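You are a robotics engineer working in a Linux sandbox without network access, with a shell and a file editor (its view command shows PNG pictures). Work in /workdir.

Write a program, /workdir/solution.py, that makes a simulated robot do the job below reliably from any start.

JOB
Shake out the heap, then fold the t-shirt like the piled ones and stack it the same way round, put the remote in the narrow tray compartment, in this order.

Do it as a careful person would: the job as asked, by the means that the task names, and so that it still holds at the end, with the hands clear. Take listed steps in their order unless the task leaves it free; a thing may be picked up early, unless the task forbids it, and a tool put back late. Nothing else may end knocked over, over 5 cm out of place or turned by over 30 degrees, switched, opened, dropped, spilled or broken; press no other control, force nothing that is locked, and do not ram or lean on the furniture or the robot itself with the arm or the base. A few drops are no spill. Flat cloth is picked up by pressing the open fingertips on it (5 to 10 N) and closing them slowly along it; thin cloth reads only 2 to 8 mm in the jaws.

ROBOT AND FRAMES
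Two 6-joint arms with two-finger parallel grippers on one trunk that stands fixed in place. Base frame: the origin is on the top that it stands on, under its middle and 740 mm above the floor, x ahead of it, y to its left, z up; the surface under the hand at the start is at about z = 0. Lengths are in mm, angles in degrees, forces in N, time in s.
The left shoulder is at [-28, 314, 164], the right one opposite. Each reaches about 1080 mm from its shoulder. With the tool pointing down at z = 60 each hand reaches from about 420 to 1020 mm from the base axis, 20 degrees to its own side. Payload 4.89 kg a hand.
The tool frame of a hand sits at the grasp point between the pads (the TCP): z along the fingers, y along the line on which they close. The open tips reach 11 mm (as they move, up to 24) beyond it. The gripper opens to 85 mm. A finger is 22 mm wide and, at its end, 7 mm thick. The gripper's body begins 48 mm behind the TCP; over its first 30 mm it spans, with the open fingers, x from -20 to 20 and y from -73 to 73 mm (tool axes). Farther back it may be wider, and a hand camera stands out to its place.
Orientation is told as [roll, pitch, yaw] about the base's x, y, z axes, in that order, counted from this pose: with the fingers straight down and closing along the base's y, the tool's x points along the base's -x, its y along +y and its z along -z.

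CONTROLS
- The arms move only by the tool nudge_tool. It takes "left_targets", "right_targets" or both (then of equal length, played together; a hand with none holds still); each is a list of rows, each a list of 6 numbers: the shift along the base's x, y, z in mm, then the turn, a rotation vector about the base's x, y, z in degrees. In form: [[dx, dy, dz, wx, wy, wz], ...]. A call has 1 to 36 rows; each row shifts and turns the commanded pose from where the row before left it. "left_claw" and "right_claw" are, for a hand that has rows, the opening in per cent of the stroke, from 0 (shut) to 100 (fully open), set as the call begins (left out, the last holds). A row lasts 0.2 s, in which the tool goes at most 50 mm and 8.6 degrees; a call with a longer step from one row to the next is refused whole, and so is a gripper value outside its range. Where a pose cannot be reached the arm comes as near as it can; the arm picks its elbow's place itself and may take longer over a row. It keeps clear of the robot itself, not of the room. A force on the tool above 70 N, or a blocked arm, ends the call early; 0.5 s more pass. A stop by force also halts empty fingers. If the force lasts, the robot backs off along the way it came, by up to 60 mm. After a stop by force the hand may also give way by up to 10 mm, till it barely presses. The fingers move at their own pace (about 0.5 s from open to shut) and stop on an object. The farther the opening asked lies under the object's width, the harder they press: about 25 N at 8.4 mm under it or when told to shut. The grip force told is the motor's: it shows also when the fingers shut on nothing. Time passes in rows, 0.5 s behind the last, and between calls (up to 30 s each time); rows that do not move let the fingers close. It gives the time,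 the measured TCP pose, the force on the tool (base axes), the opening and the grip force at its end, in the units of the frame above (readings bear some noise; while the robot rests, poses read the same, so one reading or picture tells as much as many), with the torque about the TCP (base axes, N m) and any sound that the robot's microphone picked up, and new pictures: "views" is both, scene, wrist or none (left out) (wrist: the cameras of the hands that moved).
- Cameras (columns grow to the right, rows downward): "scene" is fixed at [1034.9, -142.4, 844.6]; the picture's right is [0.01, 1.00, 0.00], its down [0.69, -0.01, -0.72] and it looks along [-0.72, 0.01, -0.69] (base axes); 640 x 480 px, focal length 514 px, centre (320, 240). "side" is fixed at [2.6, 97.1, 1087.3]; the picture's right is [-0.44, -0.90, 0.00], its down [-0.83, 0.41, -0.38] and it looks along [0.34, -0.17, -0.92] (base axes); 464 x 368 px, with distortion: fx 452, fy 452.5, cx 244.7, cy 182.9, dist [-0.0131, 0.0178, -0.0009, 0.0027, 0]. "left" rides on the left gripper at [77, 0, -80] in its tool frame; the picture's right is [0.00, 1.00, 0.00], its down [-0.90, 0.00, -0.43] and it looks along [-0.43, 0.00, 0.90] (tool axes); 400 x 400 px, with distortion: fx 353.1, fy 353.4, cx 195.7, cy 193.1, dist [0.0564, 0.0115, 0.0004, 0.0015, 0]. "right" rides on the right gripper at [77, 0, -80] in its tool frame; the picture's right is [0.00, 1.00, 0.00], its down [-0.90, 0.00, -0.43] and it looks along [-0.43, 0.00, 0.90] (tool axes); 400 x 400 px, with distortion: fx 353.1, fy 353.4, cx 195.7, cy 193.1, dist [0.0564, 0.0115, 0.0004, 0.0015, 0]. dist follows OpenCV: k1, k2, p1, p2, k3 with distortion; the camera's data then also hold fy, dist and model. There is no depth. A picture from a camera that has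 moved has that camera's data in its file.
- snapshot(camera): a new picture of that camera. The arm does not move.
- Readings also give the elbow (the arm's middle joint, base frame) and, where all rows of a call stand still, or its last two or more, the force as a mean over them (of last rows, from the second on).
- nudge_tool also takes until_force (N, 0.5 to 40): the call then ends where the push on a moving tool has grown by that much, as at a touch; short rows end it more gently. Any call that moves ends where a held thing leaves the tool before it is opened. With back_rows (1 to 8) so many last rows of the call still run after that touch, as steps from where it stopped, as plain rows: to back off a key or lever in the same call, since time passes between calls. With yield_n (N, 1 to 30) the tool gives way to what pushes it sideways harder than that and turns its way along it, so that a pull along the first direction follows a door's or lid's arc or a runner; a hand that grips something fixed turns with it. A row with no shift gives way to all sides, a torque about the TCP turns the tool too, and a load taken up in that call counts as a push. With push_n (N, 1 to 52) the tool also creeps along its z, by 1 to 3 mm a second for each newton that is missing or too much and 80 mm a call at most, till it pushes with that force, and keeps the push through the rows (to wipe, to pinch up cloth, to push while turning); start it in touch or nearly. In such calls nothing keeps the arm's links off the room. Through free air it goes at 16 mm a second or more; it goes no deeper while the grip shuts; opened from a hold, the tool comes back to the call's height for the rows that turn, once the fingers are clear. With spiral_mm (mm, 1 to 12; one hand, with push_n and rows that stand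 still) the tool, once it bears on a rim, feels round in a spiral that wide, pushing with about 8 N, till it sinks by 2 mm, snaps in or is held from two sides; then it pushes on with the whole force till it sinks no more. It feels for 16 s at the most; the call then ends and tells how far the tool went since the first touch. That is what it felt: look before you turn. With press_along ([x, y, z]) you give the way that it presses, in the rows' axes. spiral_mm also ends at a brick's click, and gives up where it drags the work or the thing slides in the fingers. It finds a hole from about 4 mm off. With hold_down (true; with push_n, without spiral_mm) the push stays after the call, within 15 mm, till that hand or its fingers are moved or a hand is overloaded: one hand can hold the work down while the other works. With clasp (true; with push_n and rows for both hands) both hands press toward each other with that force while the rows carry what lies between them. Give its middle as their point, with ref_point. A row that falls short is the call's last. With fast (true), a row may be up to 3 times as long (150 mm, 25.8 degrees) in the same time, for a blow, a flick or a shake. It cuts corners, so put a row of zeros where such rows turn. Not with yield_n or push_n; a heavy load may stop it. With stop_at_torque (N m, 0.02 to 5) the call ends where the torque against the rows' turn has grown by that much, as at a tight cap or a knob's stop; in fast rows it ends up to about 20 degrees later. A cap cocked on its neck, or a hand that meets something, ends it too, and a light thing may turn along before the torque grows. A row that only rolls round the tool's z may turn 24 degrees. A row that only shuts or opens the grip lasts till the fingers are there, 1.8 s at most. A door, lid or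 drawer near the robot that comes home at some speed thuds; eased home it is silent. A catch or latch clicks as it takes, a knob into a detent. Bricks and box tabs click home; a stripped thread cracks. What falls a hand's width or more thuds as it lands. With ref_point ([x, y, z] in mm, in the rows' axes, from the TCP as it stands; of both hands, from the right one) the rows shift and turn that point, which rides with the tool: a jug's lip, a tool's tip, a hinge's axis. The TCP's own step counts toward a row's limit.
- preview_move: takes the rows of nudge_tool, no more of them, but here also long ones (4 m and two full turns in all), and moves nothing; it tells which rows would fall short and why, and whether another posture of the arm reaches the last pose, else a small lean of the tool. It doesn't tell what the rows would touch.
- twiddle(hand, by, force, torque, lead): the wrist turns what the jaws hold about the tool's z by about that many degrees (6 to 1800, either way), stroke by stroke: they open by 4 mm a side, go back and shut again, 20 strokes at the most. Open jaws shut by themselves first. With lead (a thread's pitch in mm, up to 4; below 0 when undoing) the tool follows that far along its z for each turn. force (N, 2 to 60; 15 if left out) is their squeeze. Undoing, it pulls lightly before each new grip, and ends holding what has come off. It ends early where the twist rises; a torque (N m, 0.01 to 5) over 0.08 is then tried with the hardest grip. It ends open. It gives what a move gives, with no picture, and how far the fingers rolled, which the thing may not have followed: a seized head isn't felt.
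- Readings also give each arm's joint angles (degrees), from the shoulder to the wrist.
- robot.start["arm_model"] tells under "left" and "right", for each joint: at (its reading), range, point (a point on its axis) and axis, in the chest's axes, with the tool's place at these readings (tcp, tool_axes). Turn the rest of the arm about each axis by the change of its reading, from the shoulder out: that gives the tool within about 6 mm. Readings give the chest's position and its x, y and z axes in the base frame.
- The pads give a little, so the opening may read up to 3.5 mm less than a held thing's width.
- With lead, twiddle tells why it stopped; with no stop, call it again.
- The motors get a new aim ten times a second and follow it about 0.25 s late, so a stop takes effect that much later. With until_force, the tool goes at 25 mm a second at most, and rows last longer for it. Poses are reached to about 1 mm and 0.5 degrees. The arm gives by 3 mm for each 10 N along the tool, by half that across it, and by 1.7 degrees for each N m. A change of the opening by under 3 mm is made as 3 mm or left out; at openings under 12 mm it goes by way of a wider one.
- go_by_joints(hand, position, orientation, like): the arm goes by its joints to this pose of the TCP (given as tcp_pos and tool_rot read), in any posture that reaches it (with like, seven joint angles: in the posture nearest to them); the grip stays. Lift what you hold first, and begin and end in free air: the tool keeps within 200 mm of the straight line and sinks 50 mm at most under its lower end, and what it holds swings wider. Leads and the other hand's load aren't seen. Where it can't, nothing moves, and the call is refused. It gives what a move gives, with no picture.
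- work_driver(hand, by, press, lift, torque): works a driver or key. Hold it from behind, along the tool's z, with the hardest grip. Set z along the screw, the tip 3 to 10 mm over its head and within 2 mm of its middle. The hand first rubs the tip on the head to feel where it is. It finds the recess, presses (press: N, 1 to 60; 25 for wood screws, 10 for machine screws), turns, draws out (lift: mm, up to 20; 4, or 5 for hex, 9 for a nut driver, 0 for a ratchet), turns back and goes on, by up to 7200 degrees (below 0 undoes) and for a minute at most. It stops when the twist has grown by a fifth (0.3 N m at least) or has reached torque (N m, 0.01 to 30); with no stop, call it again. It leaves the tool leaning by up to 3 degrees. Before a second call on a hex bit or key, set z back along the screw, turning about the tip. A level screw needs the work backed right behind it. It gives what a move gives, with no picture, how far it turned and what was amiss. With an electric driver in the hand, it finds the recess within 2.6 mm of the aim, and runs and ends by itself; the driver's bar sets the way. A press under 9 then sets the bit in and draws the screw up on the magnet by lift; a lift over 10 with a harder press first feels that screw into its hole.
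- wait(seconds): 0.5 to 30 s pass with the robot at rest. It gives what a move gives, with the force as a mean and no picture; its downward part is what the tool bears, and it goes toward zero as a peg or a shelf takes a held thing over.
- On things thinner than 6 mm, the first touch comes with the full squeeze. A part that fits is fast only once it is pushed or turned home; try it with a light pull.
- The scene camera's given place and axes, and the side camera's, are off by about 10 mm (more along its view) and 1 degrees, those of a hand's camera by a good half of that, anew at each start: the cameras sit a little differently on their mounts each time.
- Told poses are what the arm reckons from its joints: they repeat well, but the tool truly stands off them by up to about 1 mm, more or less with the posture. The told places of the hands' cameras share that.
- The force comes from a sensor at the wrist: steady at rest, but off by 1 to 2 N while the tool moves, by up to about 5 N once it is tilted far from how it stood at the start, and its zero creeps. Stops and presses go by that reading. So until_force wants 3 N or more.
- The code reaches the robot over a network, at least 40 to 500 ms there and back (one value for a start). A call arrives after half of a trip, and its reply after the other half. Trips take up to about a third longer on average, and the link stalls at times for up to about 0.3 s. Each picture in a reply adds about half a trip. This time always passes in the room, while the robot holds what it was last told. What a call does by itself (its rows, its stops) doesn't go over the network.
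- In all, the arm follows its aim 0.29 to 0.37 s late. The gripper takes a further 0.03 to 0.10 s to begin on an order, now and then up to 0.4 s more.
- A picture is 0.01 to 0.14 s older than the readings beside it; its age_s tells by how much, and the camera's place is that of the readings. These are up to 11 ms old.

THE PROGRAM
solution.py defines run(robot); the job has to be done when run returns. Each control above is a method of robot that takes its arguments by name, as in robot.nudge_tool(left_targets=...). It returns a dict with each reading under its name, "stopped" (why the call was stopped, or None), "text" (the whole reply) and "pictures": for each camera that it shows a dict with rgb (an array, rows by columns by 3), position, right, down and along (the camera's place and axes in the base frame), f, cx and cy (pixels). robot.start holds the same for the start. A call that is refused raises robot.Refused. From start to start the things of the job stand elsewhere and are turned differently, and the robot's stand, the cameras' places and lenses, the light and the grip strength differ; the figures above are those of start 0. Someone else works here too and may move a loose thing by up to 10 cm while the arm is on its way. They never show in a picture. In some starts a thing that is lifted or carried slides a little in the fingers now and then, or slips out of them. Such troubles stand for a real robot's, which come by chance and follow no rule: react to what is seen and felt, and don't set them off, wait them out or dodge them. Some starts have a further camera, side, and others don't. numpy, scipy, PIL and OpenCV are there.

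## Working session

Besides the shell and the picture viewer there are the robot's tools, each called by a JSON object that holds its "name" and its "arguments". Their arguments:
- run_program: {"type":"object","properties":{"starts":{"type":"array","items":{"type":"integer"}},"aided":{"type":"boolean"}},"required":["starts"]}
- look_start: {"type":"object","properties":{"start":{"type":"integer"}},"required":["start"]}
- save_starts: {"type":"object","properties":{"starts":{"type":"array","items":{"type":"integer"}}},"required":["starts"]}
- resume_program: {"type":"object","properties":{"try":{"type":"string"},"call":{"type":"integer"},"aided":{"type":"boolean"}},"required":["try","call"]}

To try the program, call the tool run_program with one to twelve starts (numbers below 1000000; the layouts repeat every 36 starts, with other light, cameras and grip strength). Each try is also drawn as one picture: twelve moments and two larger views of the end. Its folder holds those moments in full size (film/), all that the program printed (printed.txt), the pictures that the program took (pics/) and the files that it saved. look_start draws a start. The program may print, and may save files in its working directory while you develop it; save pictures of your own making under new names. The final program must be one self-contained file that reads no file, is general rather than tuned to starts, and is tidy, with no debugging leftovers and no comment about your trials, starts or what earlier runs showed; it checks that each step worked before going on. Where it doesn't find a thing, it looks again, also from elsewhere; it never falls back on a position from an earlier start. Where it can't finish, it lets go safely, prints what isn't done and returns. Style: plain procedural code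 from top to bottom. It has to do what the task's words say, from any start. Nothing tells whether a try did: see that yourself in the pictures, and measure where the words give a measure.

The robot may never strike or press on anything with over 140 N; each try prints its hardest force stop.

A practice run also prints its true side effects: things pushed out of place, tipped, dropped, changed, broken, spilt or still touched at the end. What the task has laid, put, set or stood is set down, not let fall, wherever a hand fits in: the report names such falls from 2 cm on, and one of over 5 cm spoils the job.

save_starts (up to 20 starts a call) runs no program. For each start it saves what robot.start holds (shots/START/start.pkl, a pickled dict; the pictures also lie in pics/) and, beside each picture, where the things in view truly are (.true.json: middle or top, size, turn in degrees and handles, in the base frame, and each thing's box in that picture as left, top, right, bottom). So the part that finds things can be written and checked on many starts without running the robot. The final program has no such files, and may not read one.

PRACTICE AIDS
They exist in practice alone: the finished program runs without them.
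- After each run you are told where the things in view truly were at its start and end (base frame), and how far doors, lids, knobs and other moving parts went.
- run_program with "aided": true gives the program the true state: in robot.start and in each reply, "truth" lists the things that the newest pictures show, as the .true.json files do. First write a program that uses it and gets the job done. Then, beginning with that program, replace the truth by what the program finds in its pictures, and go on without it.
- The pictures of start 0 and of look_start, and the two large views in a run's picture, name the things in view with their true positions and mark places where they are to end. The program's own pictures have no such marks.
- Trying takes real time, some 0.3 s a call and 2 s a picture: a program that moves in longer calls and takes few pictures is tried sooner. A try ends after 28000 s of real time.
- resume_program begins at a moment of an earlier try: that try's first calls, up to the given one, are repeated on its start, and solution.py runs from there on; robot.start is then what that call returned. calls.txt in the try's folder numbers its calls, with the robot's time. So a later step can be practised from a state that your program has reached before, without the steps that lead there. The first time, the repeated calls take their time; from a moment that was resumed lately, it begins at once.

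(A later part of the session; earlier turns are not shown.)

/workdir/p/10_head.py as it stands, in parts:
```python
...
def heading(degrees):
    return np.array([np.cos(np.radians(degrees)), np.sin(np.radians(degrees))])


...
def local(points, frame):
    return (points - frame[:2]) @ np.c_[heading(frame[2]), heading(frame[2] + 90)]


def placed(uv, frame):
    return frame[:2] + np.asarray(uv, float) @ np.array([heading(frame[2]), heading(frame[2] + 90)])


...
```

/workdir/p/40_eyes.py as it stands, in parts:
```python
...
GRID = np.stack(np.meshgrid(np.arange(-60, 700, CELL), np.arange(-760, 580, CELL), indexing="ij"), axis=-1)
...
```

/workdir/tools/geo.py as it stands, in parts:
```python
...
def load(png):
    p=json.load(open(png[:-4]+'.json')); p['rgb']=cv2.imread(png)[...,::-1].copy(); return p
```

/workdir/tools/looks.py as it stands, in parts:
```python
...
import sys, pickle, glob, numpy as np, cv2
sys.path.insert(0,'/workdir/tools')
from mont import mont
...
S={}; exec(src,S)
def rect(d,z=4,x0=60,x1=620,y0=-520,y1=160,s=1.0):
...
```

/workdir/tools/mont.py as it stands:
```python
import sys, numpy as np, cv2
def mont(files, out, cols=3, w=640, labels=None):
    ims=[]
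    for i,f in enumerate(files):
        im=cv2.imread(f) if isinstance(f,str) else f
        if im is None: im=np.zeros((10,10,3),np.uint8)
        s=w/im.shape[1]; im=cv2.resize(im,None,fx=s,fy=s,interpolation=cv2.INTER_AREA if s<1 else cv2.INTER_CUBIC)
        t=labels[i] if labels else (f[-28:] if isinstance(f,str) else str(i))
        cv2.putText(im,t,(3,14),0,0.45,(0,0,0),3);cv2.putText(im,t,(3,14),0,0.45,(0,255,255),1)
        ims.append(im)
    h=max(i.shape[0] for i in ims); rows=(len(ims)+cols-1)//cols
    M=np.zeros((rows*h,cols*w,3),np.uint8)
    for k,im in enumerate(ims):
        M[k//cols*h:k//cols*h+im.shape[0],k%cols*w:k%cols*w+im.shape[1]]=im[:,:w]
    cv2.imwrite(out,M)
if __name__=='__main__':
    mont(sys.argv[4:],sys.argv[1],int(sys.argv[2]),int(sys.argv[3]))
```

View /workdir/viz/a.png

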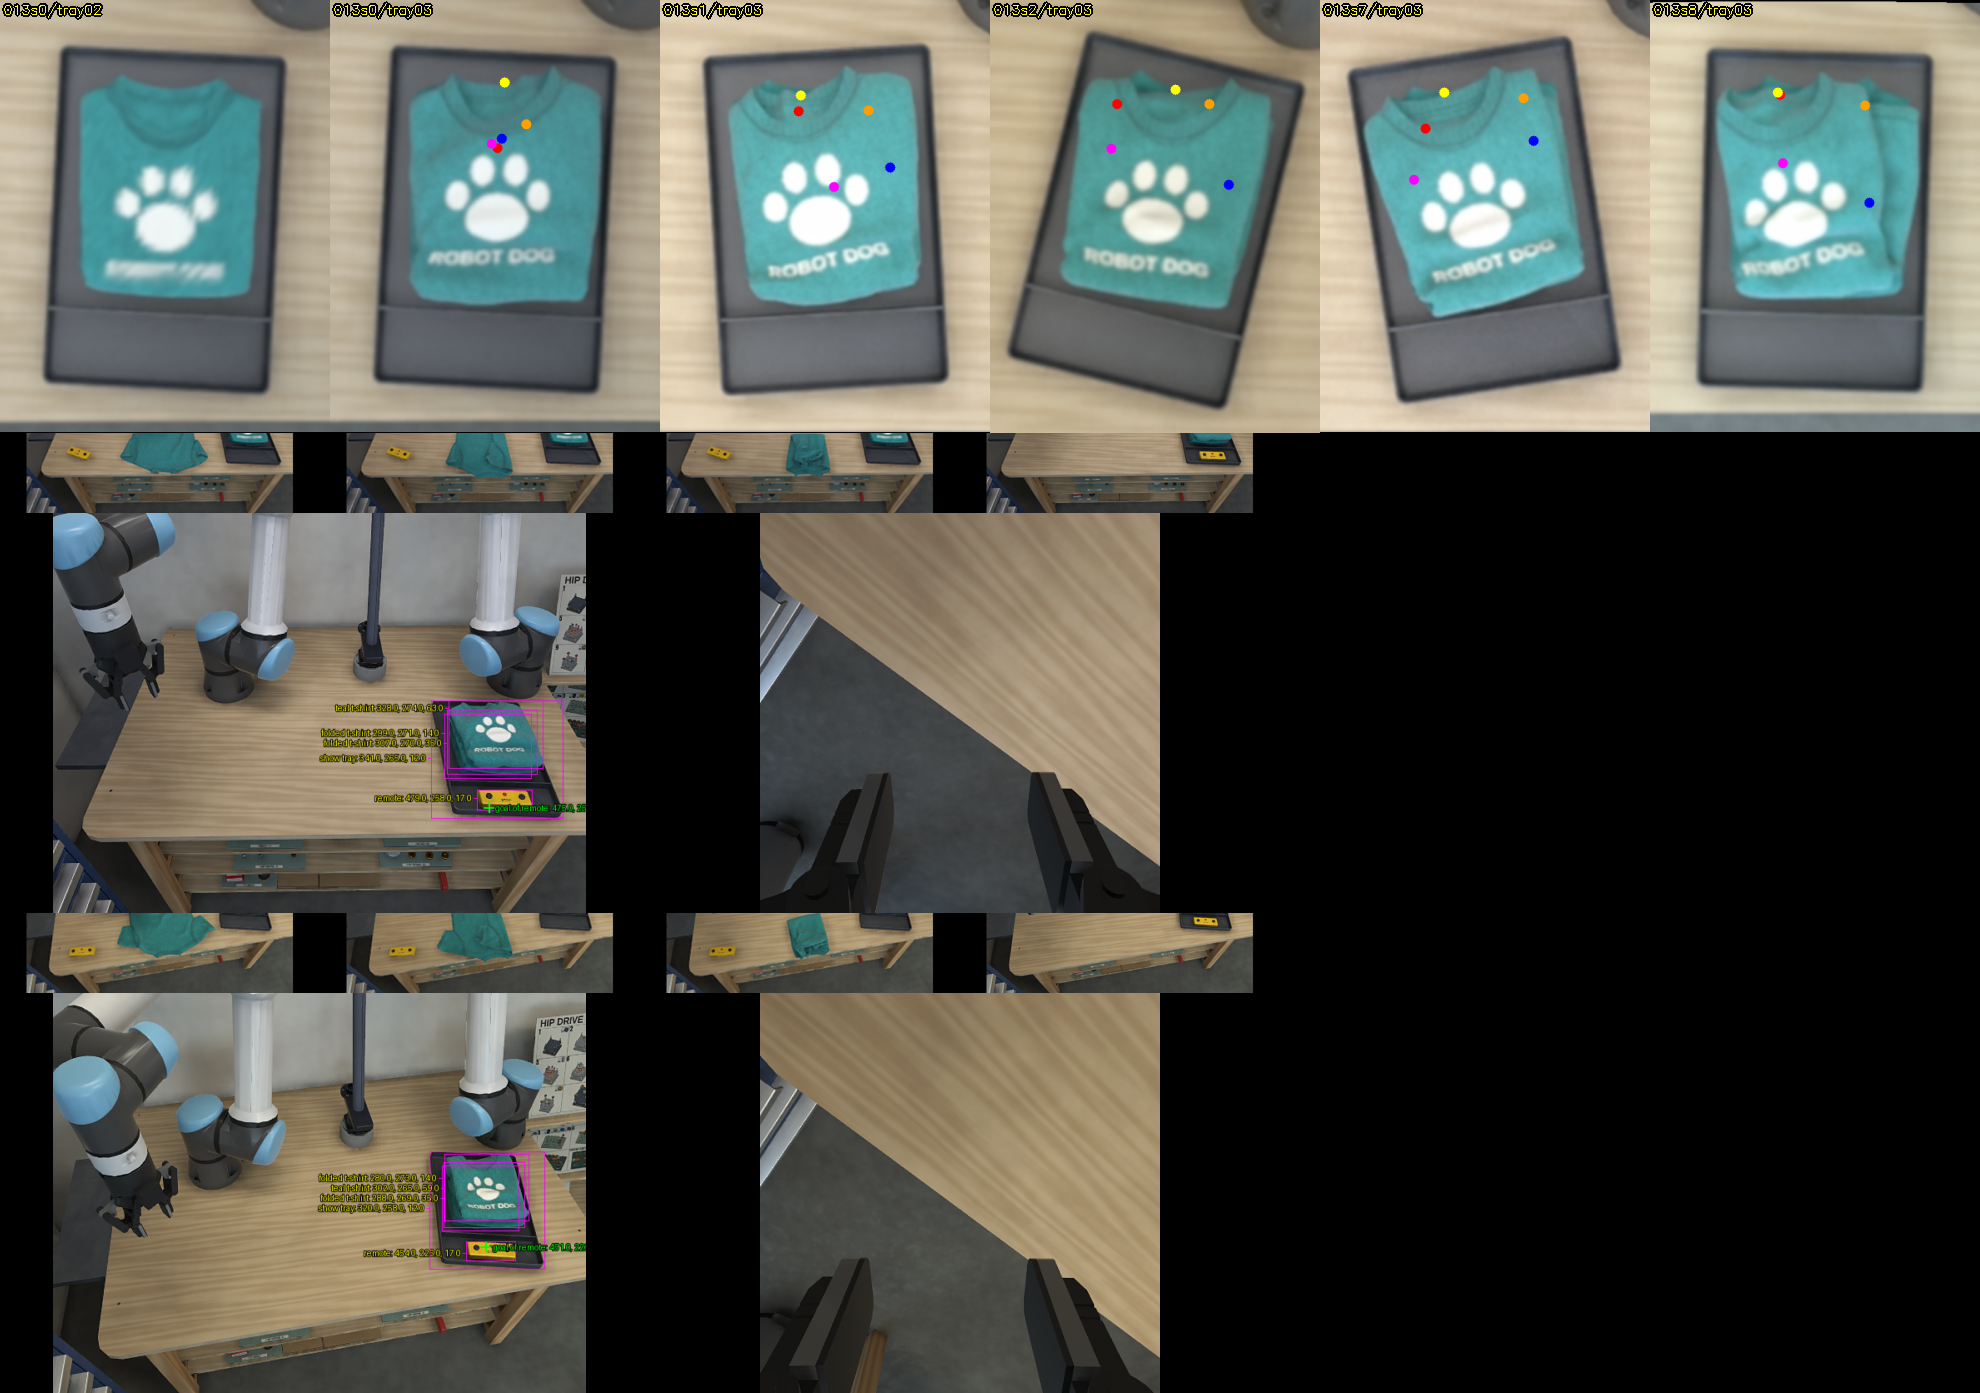

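```bash
cd /workdir && cat > tools/zoom.py <<'E'
import sys, pickle, glob, numpy as np, cv2
sys.path.insert(0,'/workdir/tools')
from looks import *
out,w,cols,z,x0,x1,y0,y1=sys.argv[1],*map(int,sys.argv[2:9])
ims=[];lab=[]
for f in sys.argv[9:]:
    d=pickle.load(open(f,'rb')); im=rect(d,z,x0,x1,y0,y1,0.7)
    for x in range(-100,700,50): cv2.line(im,(0,int((x-x0)/.7)),(12,int((x-x0)/.7)),(0,0,255),2)
    for y in range(-700,500,50): cv2.line(im,(int((y-y0)/.7),im.shape[0]-(24 if y==0 else 12)),(int((y-y0)/.7),im.shape[0]),(0,0,255),2)
    ims.append(im); lab.append(f.split('runs/')[-1].replace('_start','s').replace('/look',' L').replace('.pkl','')+' top %s'%(d['truth'][0]['top_z'] if d['truth'] else '?'))
mont(ims,out,cols,w,lab)
E
R=runs/013_start; python3 tools/zoom.py viz/a.png 480 4 8 100 600 -420 80 ${R}7/look0{4,5,6,7}.pkl ${R}2/look0{6,7,8,9}.pkl ${R}0/look{07,08,09,10}.pkl; grep -A14 "FOLD SIDE 1" ${R}7/printed.txt | cut -c1-200;  grep -A16 "strip" ${R}7/printed.txt | cut -c1-200 | head -24
```

```text
   FOLD SIDE 1
  pinch True     c=76 t=182 w=880 | l [164, -31, 4, -182, 0, 0] F=[0, -1, 6] o=3.2 g=40 | r [441, 56, 2, -2, 0, 0] F=[0, -1, 11] o=2.9 g=41 | 
  release        c=77 t=186 w=932 | l [160, -135, 10, -182, 0, 0] F=[-1, 1, 5] o=3.2 g=41 | r [431, -219, 7, -2, 0, 0] F=[-1, 0, 3] o=2.9 g=41 | 
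  LOOK 5         c=81 t=197 w=980 | l [450, 470, 280, -20, 0, 0] F=[0, 0, 0] o=22.0 g=0 | r [451, -166, 457, 0, 25, 0] F=[1, -1, 0] o=85.3 g=0 | 
      own [[191, -316, 9], [170, -170, 24], [439, -237, 15], [441, -404, 13]] neck [537, -163, 2] open 0.65 top 36.0
      area 96248 print 0
      body [ 130.2 -158.2   -2. ] misfit 3.0
   FOLD SIDE -1
  pinch True     c=85 t=209 w=1039 | l [156, -308, 10, -182, 35, -1] F=[0, 1, 1] o=3.2 g=41 | r [426, -398, 10, 13, 44, 10] F=[1, 1, 3] o=2.5 g=41 | 
  release        c=86 t=214 w=1101 | l [160, -183, 13, -182, 6, 12] F=[0, -2, 8] o=3.2 g=41 | r [434, -133, 10, 13, 7, 11] F=[1, -1, 4] o=2.5 g=40 | 
  LOOK 6         c=90 t=226 w=1186 | l [451, 470, 279, -20, 0, 0] F=[-1, 0, 1] o=22.3 g=0 | r [451, -165, 458, 0, 25, 0] F=[1, 0, 0] o=85.3 g=0 | 
      own [[193, -152, 32], [166, -159, 17], [437, -230, 20], [445, -105, 26]] neck [537, -175, 2] open 0.4 top 43.0
      area 58536 print 0
      strip [ 543.8 -177.    -2. ] size [405. 158.]
  pinch True     c=94 t=238 w=1255 | l [168, -121, 15, -92, 2, 45] F=[4, -1, 6] o=4.0 g=41 | r [167, -218, 13, 103, -6, 24] F=[3, 0, 4] o=2.9 g=41 | 
      strip [ 543.8 -177.    -2. ] size [405. 158.]
  pinch True     c=94 t=238 w=1255 | l [168, -121, 15, -92, 2, 45] F=[4, -1, 6] o=4.0 g=41 | r [167, -218, 13, 103, -6, 24] F=[3, 0, 4] o=2.9 g=41 | 
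  release        c=95 t=244 w=1354 | l [453, -132, 34, -92, 36, 18] F=[1, 1, 0] o=3.6 g=41 | r [449, -228, 35, 103, 34, -21] F=[0, 1, 2] o=2.9 g=41 | 
   TRAY c=99 pile [294.6 219.9  10.9] [228. 186.] print [336. 225.] tray [327.8 222.2   8.9] comp [461.1 243.1   8.9]
      true [('narrow', [461.0, 243.0, 4.0], 99.0)] []
  LOOK 7         c=101 t=257 w=1420 | l [450, 470, 280, -20, 0, 0] F=[0, -1, 1] o=85.3 g=0 | r [451, -165, 457, 0, 25, 0] F=[1, -1, 0] o=85.0 g=0 | 
      own [[478, -159, 19], [476, -171, 34], [428, -232, 13], [434, -103, 17]] neck [528, -175, 2] open 0.23 top 63.0
      area 31832 print 0
      strip [ 537.2 -181.    -4. ] size [217. 161.]
  pinch True     c=105 t=272 w=1598 | l [340, -119, 12, -94, 2, 24] F=[1, -1, 8] o=7.2 g=20 | r [343, -219, 12, 86, -2, -24] F=[-2, 1, 8] o=6.8 g=40 | 
  release        c=107 t=280 w=1775 | l [363, 286, 58, -79, 20, 11] F=[-2, -1, 7] o=7.2 g=20 | r [393, 188, 60, 101, -13, -23] F=[-7, 0, 11] o=6.5 g=39 | 
   TRAY c=111 pile [299.1 215.5  13.7] [236. 203.] print [335. 217.] tray [327.3 222.3   8.7] comp [460.7 242.8   8.7]
      true [('narrow', [461.0, 243.0, 4.0], 99.0)] [([313.0, 219.0, 61.0], [[422.0, 175.0, 66.0], [377.0, 315.0, 72.0], [187.0, 269.0, 62.0], [234.0, 108.0, 52.0]], [207.0, 183.0, 47.0])]
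   REMOTE [ 437.5 -485.    94.4] [([439.0, -484.0, 13.0], 94.0)]
  remote down    c=119 t=312 w=1900 | l [449, 471, 279, -20, 0, 0] F=[0, -1, 0] o=85.0 g=0 | r [464, 245, 46, 99, 0, 0] F=[0, 0, -1] o=40.0 g=41 | 
   TRAY c=126 pile [301.4 216.2  13.7] [237. 204.] print [337. 218.] tray [329.7 222.    8.7] comp [463.2 242.4   8.7]
      true [('narrow', [464.0, 243.0, 4.0], 99.0)] [([315.0, 220.0, 61.0], [[424.0, 176.0, 65.0], [380.0, 316.0, 72.0], [190.0, 270.0, 61.0], [236.0, 109.0, 52.0]], [209.0, 184.0, 47.0])]
Setback in putting the remote in the tray: the arms have no room for a move
  let go         c=136 t=346 w=1986 | l [450, 469, 280, -20, 0, 0] F=[0, 0, 0] o=85.3 g=0 | r [476, 0, 457, 0, 25, 0] F=[0, 0, 0] o=85.3 g=0 | 
^^^^^^^^^^^^^^^^^^^^^^^^^^^^^^^^^^^^^^
  File "solution.py", line 1098, in outer
    out = inner(*a, **k)
  File "solution.py", line 444, in take_picture
    travel({hand: view, other: PARKED[other]}, {hand: 85.0})
```

View /workdir/viz/a.png

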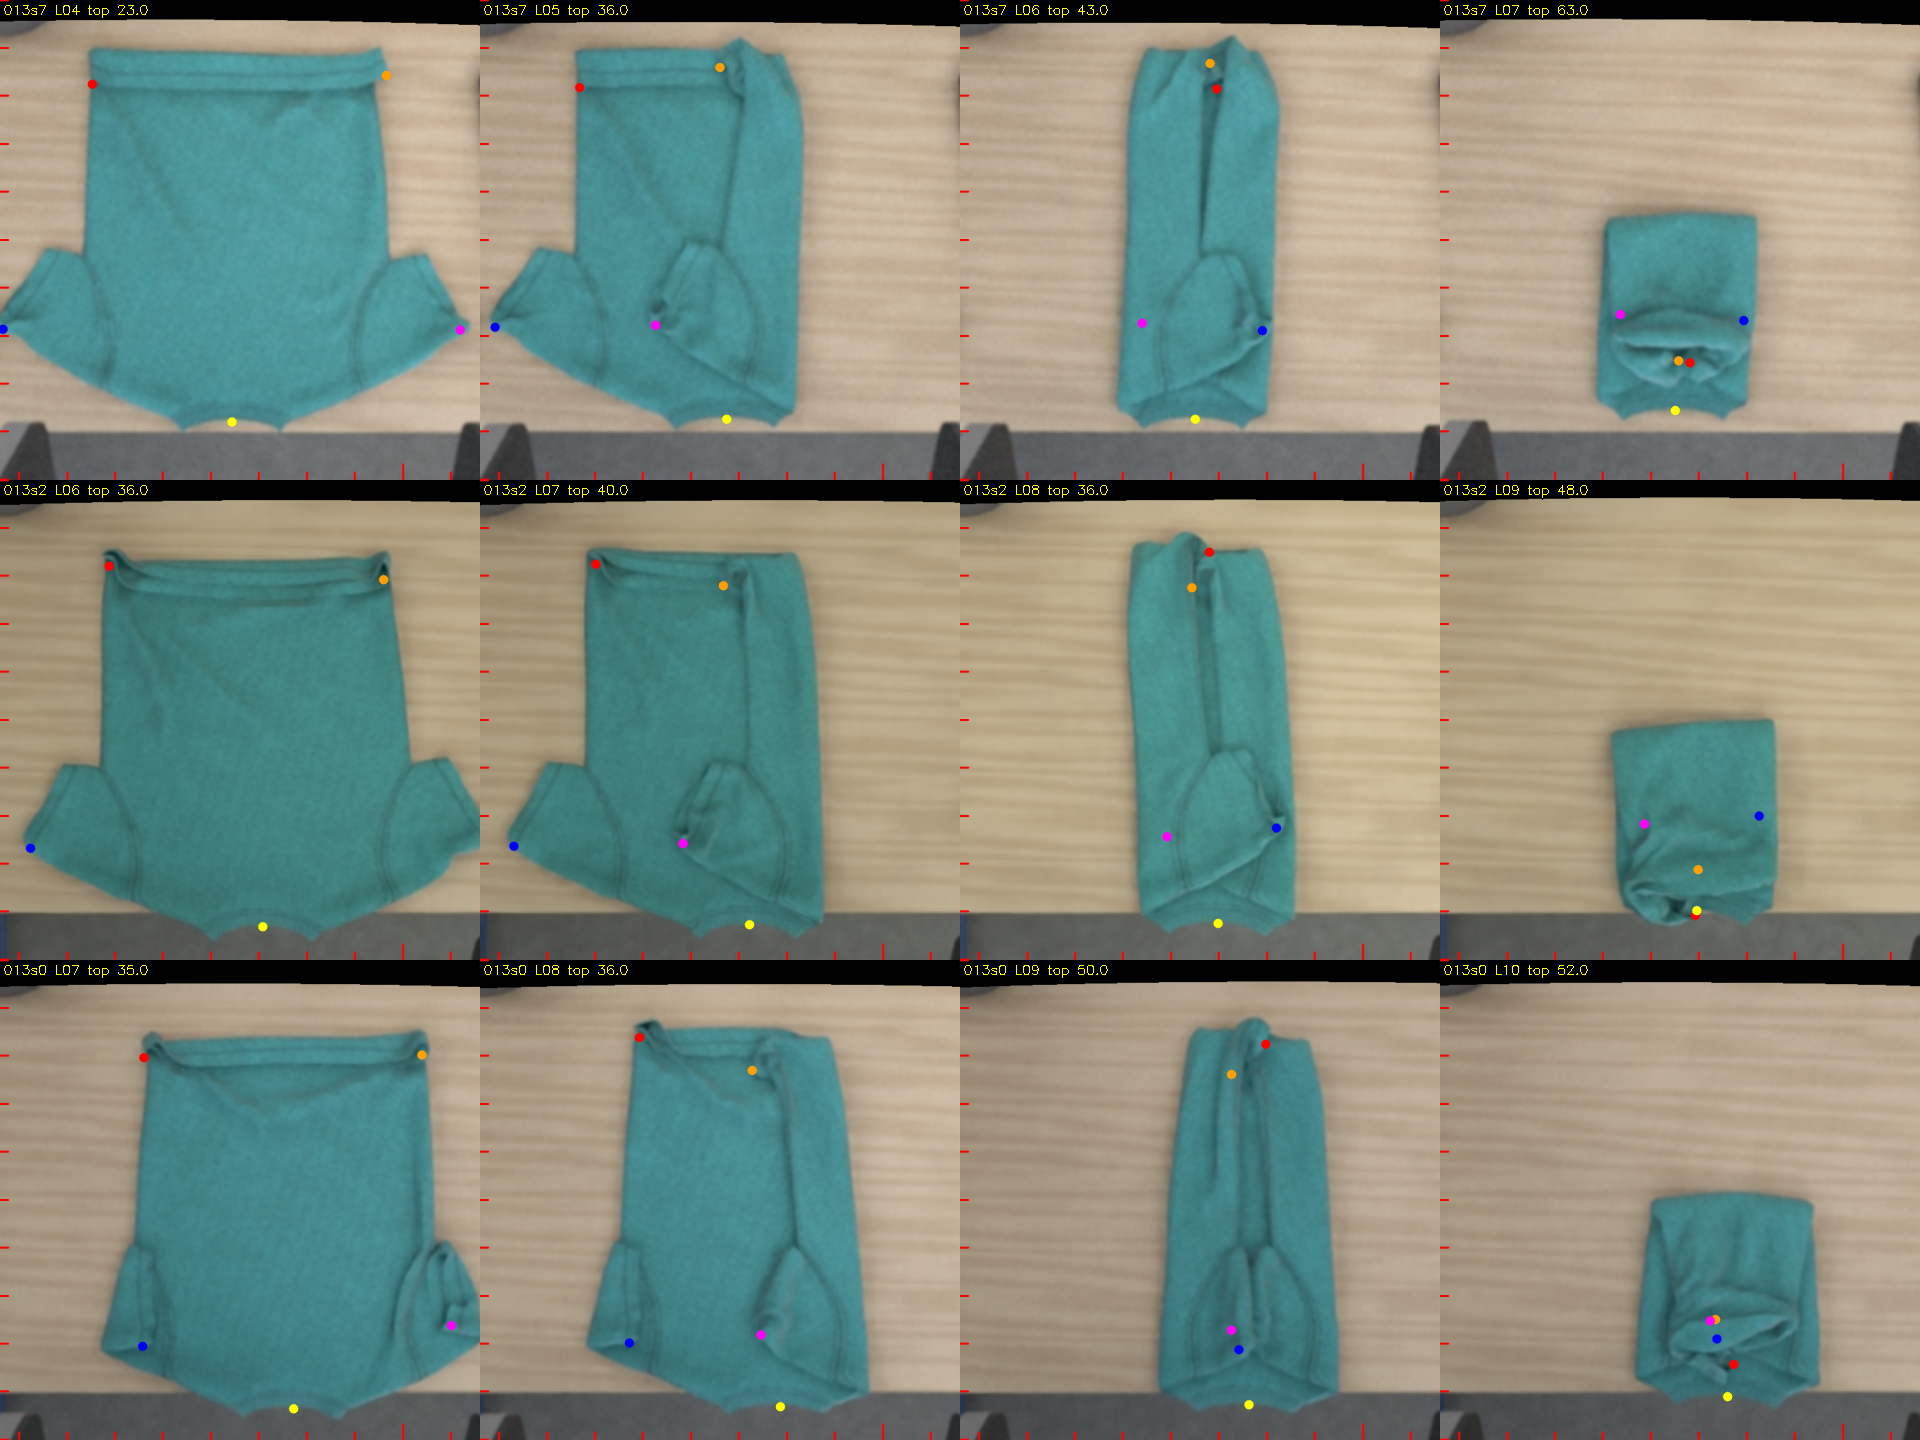

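```bash
cd /workdir && cat > /tmp/m.py <<'E'
import sys, pickle, numpy as np
sys.path.insert(0,'/workdir/tools')
from looks import *
def shirt_of(f,z=4):
    d=pickle.load(open(f,'rb')); S['state'].update(d['state'])
    S['take_picture']=lambda *a,**k:d['picture']
    return S['look_at_shirt'](z),d
if __name__=='__main__':
  for f in ['4/look08','4/look06','4/look07','6/look04','7/look03','7/look04','8/look05','9/look08']:
    sh,d=shirt_of('runs/013_start'+f+'.pkl'); t=d['truth'][0]; o=np.array(t['own_corners'])[:,:2]; n=np.array(t['neck'][:2])
    fr,l=S['find_hem'](sh)
    print(f,np.round(fr),round(l,2),'own',np.round(S['local'](o,fr)).tolist(),'neck',np.round(S['local'](n,fr)))
    c=cv2.findContours(sh['patch'].astype(np.uint8),cv2.RETR_EXTERNAL,cv2.CHAIN_APPROX_NONE)[0][0]
    p=cv2.approxPolyDP(c,2.2,True)[:,0]
    print('    ',np.round(S['local'](S['GRID'][p[:,1],p[:,0]],fr)).astype(int).tolist())
E
cp /tmp/m.py tools/sh.py; python3 /tmp/m.py; python3 - <<'E'
import glob,json,numpy as np,pickle
out=[]
for s in range(36):
    th={}
    for f in glob.glob('/workdir/shots/%d/**/*.true.json'%s,recursive=True):
        j=json.load(open(f)); j=j if isinstance(j,list) else j.get('things',[])
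        for t in j: th[t['name']]=t
    if not th: continue
    def cor(t,c): 
        a=np.radians(t['yaw']); R=np.array([[np.cos(a),np.sin(a)],[-np.sin(a),np.cos(a)]]); return np.array(c[:2])+(np.array([[1,1],[1,-1],[-1,1],[-1,-1]])*np.array(t['size'][:2])/2)@R
    try:
        r=th['remote'];tr=th['show tray']
        out.append((s,int(cor(r,r['centre'])[:,1].max()),int(cor(tr,tr['centre'])[:,1].min()),int(r['centre'][0])))
    except KeyError as e: print(s,e)
print(out)
E
```

```text
4/look08 [ 296. -300.   76.] 0.94 own [[14.0, 95.0], [-8.0, -141.0], [309.0, -199.0], [341.0, 176.0]] neck [409.   3.]
     [[7, 136], [-3, 28], [-6, -142], [243, -158], [247, -163], [234, -193], [257, -212], [326, -199], [361, -184], [410, -65], [421, -52], [407, -6], [413, 37], [424, 54], [405, 80], [377, 158], [345, 212], [306, 202], [247, 167], [95, 147], [39, 133]]
4/look06 [ 320. -272.   84.] 0.82 own [[425.0, -72.0], [321.0, 118.0], [34.0, 106.0], [164.0, -246.0]] neck [  7. -51.]
     [[12, 150], [-18, -2], [9, -45], [15, -85], [9, -108], [27, -122], [79, -195], [117, -231], [158, -241], [205, -226], [231, -191], [206, -161], [224, -143], [301, -107], [428, -78], [420, -14], [408, 1], [404, 20], [407, 53], [391, 103], [318, 172], [293, 178], [115, 147], [47, 148], [30, 154]]
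4/look07 [ 484. -160.  172.] 1.0 own [[7.0, -162.0], [7.0, 149.0], [306.0, 141.0], [319.0, -235.0]] neck [262. -17.]
     [[332, 178], [316, 184], [304, 180], [283, 155], [260, 146], [35, 154], [9, 149], [3, 126], [-5, -21], [6, -161], [257, -162], [262, -165], [246, -200], [306, -240], [340, -221], [357, -186], [330, 40]]
6/look04 [ 520. -236.  160.] 0.97 own [[11.0, -153.0], [16.0, 129.0], [338.0, 236.0], [274.0, -110.0]] neck [400.  -6.]
     [[342, 242], [319, 240], [255, 206], [256, 163], [65, 154], [21, 140], [14, 126], [1, 126], [-8, -1], [11, -153], [103, -150], [196, -124], [214, -126], [248, -148], [288, -153], [353, -129], [386, -89], [409, -72], [418, -54], [405, -38], [396, 6], [410, 38], [369, 126]]
7/look03 [ 524. -176. -180.] 1.0 own [[-10.0, 152.0], [12.0, -166.0], [293.0, -208.0], [301.0, 253.0]] neck [251.  15.]
     [[304, -224], [326, -188], [334, -74], [330, -6], [306, 6], [312, 20], [330, 26], [312, 28], [302, 38], [310, 50], [328, 54], [306, 258], [276, 226], [246, 208], [246, 166], [90, 162], [-4, 152], [-8, 100], [12, -162], [242, -148], [238, -164], [284, -214]]
7/look04 [ 148. -176.    0.] 0.99 own [[40.0, -148.0], [31.0, 159.0], [296.0, 236.0], [295.0, -241.0]] neck [392.  -2.]
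     [[284, -248], [294, -244], [304, -222], [322, -204], [354, -148], [388, -66], [400, -56], [388, -14], [390, 26], [400, 48], [388, 62], [334, 190], [294, 246], [280, 232], [218, 202], [224, 166], [214, 160], [134, 158], [36, 146], [26, 160], [2, 152], [10, 102], [2, -148], [216, -158], [212, -196]]
8/look05 [ 148. -172.    0.] 1.0 own [[38.0, -158.0], [45.0, 149.0], [295.0, 238.0], [289.0, -225.0]] neck [387.   2.]
     [[2, -154], [28, -158], [38, -148], [208, -156], [208, -196], [284, -236], [298, -222], [378, -58], [392, -44], [382, -4], [392, 36], [402, 50], [384, 74], [368, 124], [334, 194], [296, 246], [218, 202], [222, 164], [216, 160], [46, 150], [28, 154], [8, 148]]
9/look08 [ 464.  -96. -180.] 1.0 own [[0.0, 153.0], [1.0, -150.0], [281.0, -205.0], [322.0, 242.0]] neck [199.  31.]
     [[334, 242], [296, 234], [248, 170], [74, 160], [0, 148], [4, -148], [44, -154], [238, -140], [274, -200], [288, -210], [300, -210], [312, -200], [314, -178], [302, -160], [296, 170], [332, 220]]
2 'show tray'
4 'show tray'
6 'show tray'
9 'show tray'
15 'show tray'
20 'show tray'
25 'show tray'
26 'show tray'
27 'show tray'
31 'show tray'
35 'show tray'
[(0, -471, 138, 447), (1, -478, 85, 473), (3, -437, 112, 411), (5, -435, 88, 462), (7, -427, 78, 439), (8, -439, 87, 482), (10, -461, 85, 417), (11, -464, 84, 486), (12, -422, 136, 435), (13, -445, 77, 508), (14, -423, 136, 440), (16, -444, 96, 449), (17, -433, 87, 429), (18, -440, 60, 454), (19, -484, 89, 463), (21, -403, 125, 495), (22, -421, 105, 476), (23, -417, 96, 426), (24, -447, 95, 433), (28, -468, 53, 406), (29, -393, 86, 484), (30, -461, 72, 411), (32, -465, 75, 490), (33, -429, 116, 487), (34, -486, 100, 399)]
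```

```bash
cd /workdir && cat > /tmp/f.py <<'E'
import sys, pickle, glob, numpy as np, time
sys.path.insert(0,'/workdir/tools')
from sh import *
globals().update({k:S[k] for k in ('heading','local','placed','GRID','CELL')})
HALF=np.array([(-3,0),(2,153),(244,161),(239,200),(316,243),(355,190),(390,124),(408,68),(421,52),(409,30),(405,0)],float)
OUTLINE=np.vstack([HALF,HALF[::-1]*(1,-1)])
CORNERS=np.array([(2,153),(2,-153),(316,243),(316,-243)],float)
def folded(points,normal,line): return points-2*np.maximum(0,points@normal-line)[:,None]*normal
def raster(points):
    im=np.zeros((72,72),np.float32); ij=np.clip(np.round((points-points.mean(0))/9+35.5).astype(int),0,71); im[ij[:,0],ij[:,1]]=1
    return im
mask=cv2.fillPoly(np.zeros((260,260),np.uint8),[np.round((OUTLINE+(20,260))/2).astype(np.int32)[:,::-1]],1)
PTS=np.argwhere(mask[::2,::2])*4.0-(20,260)
shapes=[];meta=[]
for a in range(0,360,8):
    n=heading(a); d=OUTLINE@n
    for cut in np.arange(0,np.ptp(d)/2+5,18):
        p=folded(PTS,n,d.max()-cut)
        u=np.unique(np.round(p/6),axis=0)*6; c=u.mean(0)
        shapes.append(raster(u).ravel()); meta.append((a,cut,folded(CORNERS,n,d.max()-cut)-c,u-c))
shapes=np.array(shapes); print(shapes.shape)
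def fit(sh):
    cells=GRID[::3,::3][sh['patch'][::3,::3]]; c=cells.mean(0)
    ang=np.arange(0,360,4)
    obs=np.array([raster(local(cells,np.r_[c,a])).ravel() for a in ang])
    inter=shapes@obs.T; iou=inter/(shapes.sum(1)[:,None]+obs.sum(1)-inter)
    i,j=np.unravel_index(iou.argmax(),iou.shape)
    return iou.max(),meta[i],np.r_[c,ang[j]]
ims=[];lab=[]
for f in sorted(glob.glob('runs/013_start*/look*.pkl')):
    sh,d=shirt_of(f)
    A=len(sh['cells'])*4
    if A<70000: continue
    iou,m,fr=fit(sh)
    own=np.array(d['truth'][0]['own_corners'])[:,:2]; pc=placed(m[2],fr)
    e=min((np.linalg.norm(pc[list(p)]-own,axis=1) for p in ((0,1,3,2),(1,0,2,3))),key=lambda e:e.sum())
    name=f.split('start')[1].replace('/look','L')[:-4]
    print(name,A//1000,'iou %.2f'%iou,m[:2],np.round(e).astype(int),'hem %.2f'%S['find_hem'](sh)[1],end=' | ' if len(ims)%2==0 else '\n')
    im=rect(d)
    for p in placed(m[3],fr): cv2.circle(im,(int(p[1]+520),int(p[0]-60)),1,(255,255,255),-1)
    for k,p in enumerate(pc): cv2.circle(im,(int(p[1]+520),int(p[0]-60)),13,(0,0,255) if k<2 else (255,0,0),3)
    ims.append(im);lab.append(name+' %.2f'%iou)
keep=[i for i,l in enumerate(lab) if l.split()[0] in '0L04 1L03 1L04 3L03 3L04 4L03 4L04 4L06 4L07 4L08 5L03 5L04 6L03 6L04 6L07 9L03 9L04 9L06 9L07 10L04 10L08 11L04 11L08 3L11 5L11 0L08 7L05 8L04 0L05 9L08'.split()]
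mont([ims[i] for i in keep],'viz/a.png',6,320,[lab[i] for i in keep])
E
python3 /tmp/f.py
```

```text
(635, 5184)
0L04 102 iou 0.90 (136, np.float64(180.0)) [13  3  9 10] hem 0.81 | 0L05 110 iou 0.92 (8, np.float64(108.0)) [ 6 11 16  9] hem 1.00
0L06 122 iou 0.89 (264, np.float64(90.0)) [65 40 55 68] hem 0.97 | 0L07 124 iou 0.90 (264, np.float64(90.0)) [70 24 50 63] hem 0.97
0L08 95 iou 0.90 (88, np.float64(180.0)) [25 56 74 60] hem 0.85 | 1L03 93 iou 0.89 (136, np.float64(198.0)) [15 42 72 22] hem 0.81
1L04 105 iou 0.83 (184, np.float64(90.0)) [324 212 281 280] hem 1.00 | 1L05 122 iou 0.91 (184, np.float64(54.0)) [22 23 31 29] hem 0.96
1L06 121 iou 0.89 (176, np.float64(54.0)) [26 39 67 43] hem 0.97 | 1L07 93 iou 0.88 (96, np.float64(162.0)) [ 30  49 108  23] hem 0.94
10L04 71 iou 0.83 (264, np.float64(234.0)) [68 99 77 10] hem 0.81 | 10L05 74 iou 0.83 (280, np.float64(234.0)) [57 54 47 20] hem 0.81
10L06 77 iou 0.86 (88, np.float64(234.0)) [325 442 181 275] hem 0.81 | 10L07 78 iou 0.87 (88, np.float64(234.0)) [325 444 179 276] hem 0.81
10L08 78 iou 0.87 (88, np.float64(234.0)) [326 443 169 273] hem 0.81 | 11L04 70 iou 0.79 (328, np.float64(216.0)) [111  65 179 156] hem 0.76
11L05 73 iou 0.82 (88, np.float64(234.0)) [295 438 146 283] hem 0.77 | 11L06 77 iou 0.86 (88, np.float64(234.0)) [309 439 161 283] hem 0.78
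11L07 78 iou 0.85 (88, np.float64(234.0)) [326 439 177 267] hem 0.78 | 11L08 82 iou 0.87 (88, np.float64(234.0)) [324 438 178 265] hem 0.81
2L03 92 iou 0.89 (136, np.float64(198.0)) [23 48 36 22] hem 0.81 | 2L04 108 iou 0.90 (0, np.float64(126.0)) [18  7 14 21] hem 1.00
2L05 128 iou 0.93 (176, np.float64(36.0)) [21 12 21 30] hem 0.97 | 2L06 135 iou 0.95 (176, np.float64(36.0)) [ 2 31  7 13] hem 1.00
2L07 100 iou 0.91 (96, np.float64(144.0)) [25 29 31 14] hem 0.93 | 3L03 86 iou 0.89 (144, np.float64(234.0)) [ 30 199  36  32] hem 0.80
3L04 98 iou 0.89 (0, np.float64(126.0)) [11 22 33 33] hem 1.00 | 3L05 116 iou 0.87 (104, np.float64(72.0)) [65 81 67 18] hem 0.88
3L06 123 iou 0.89 (104, np.float64(54.0)) [40 48 22 14] hem 0.91 | 3L07 127 iou 0.92 (104, np.float64(54.0)) [ 3 41 32 66] hem 0.94
3L08 98 iou 0.92 (96, np.float64(162.0)) [16 62 63 57] hem 0.87 | 3L11 99 iou 0.92 (272, np.float64(162.0)) [22 40 13 50] hem 0.88
4L03 85 iou 0.88 (352, np.float64(216.0)) [241 205 299  89] hem 0.86 | 4L04 111 iou 0.92 (248, np.float64(108.0)) [22 49 13 27] hem 0.80
4L05 110 iou 0.92 (248, np.float64(126.0)) [43 41 11 34] hem 0.80 | 4L06 127 iou 0.93 (256, np.float64(54.0)) [16 28 21 18] hem 0.82
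4L07 114 iou 0.91 (8, np.float64(90.0)) [23  9 83 33] hem 1.00 | 4L08 134 iou 0.95 (104, np.float64(36.0)) [13 13 41  8] hem 0.94
5L03 96 iou 0.91 (136, np.float64(198.0)) [ 8 43 54 22] hem 0.81 | 5L04 114 iou 0.87 (24, np.float64(72.0)) [ 34  18 109  62] hem 0.99
5L05 118 iou 0.89 (176, np.float64(54.0)) [24 15 31 75] hem 0.92 | 5L06 124 iou 0.92 (176, np.float64(54.0)) [21 83 29 23] hem 0.92
5L07 126 iou 0.92 (176, np.float64(54.0)) [35 74 54 32] hem 0.98 | 5L08 98 iou 0.91 (96, np.float64(144.0)) [17 43 74 14] hem 0.95
5L11 104 iou 0.85 (272, np.float64(162.0)) [38 57 71 71] hem 0.94 | 6L03 100 iou 0.83 (8, np.float64(108.0)) [260 456  54 317] hem 0.80
6L04 124 iou 0.92 (272, np.float64(108.0)) [19 29 27 86] hem 0.97 | 6L07 79 iou 0.87 (280, np.float64(234.0)) [321 443 235 299] hem 0.81
7L03 112 iou 0.91 (0, np.float64(90.0)) [ 9  8 38 10] hem 1.00 | 7L04 132 iou 0.94 (176, np.float64(36.0)) [31 24  8  1] hem 0.99
7L05 96 iou 0.89 (96, np.float64(162.0)) [67 38 41 11] hem 0.91 | 8L03 98 iou 0.91 (136, np.float64(198.0)) [ 7 31 53 16] hem 0.81
8L04 114 iou 0.87 (16, np.float64(72.0)) [  5  13 101  26] hem 1.00 | 8L05 130 iou 0.94 (176, np.float64(36.0)) [33  6 12 12] hem 1.00
8L06 131 iou 0.94 (176, np.float64(54.0)) [22 46  7 13] hem 0.99 | 8L07 133 iou 0.95 (176, np.float64(36.0)) [18 17  8 12] hem 1.00
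8L08 133 iou 0.94 (176, np.float64(36.0)) [16  3 12 14] hem 1.00 | 8L09 98 iou 0.89 (96, np.float64(144.0)) [45 49 48 20] hem 0.95
9L03 79 iou 0.84 (264, np.float64(234.0)) [138  37 140 240] hem 0.82 | 9L04 83 iou 0.89 (80, np.float64(234.0)) [327 445 160 307] hem 0.82
9L05 87 iou 0.91 (288, np.float64(216.0)) [ 4 30 69 13] hem 0.82 | 9L06 87 iou 0.88 (288, np.float64(216.0)) [10 36 52  3] hem 0.73
9L07 80 iou 0.88 (224, np.float64(234.0)) [29  6  4 37] hem 0.84 | 9L08 100 iou 0.90 (0, np.float64(126.0)) [ 9  6 30 48] hem 1.00
```

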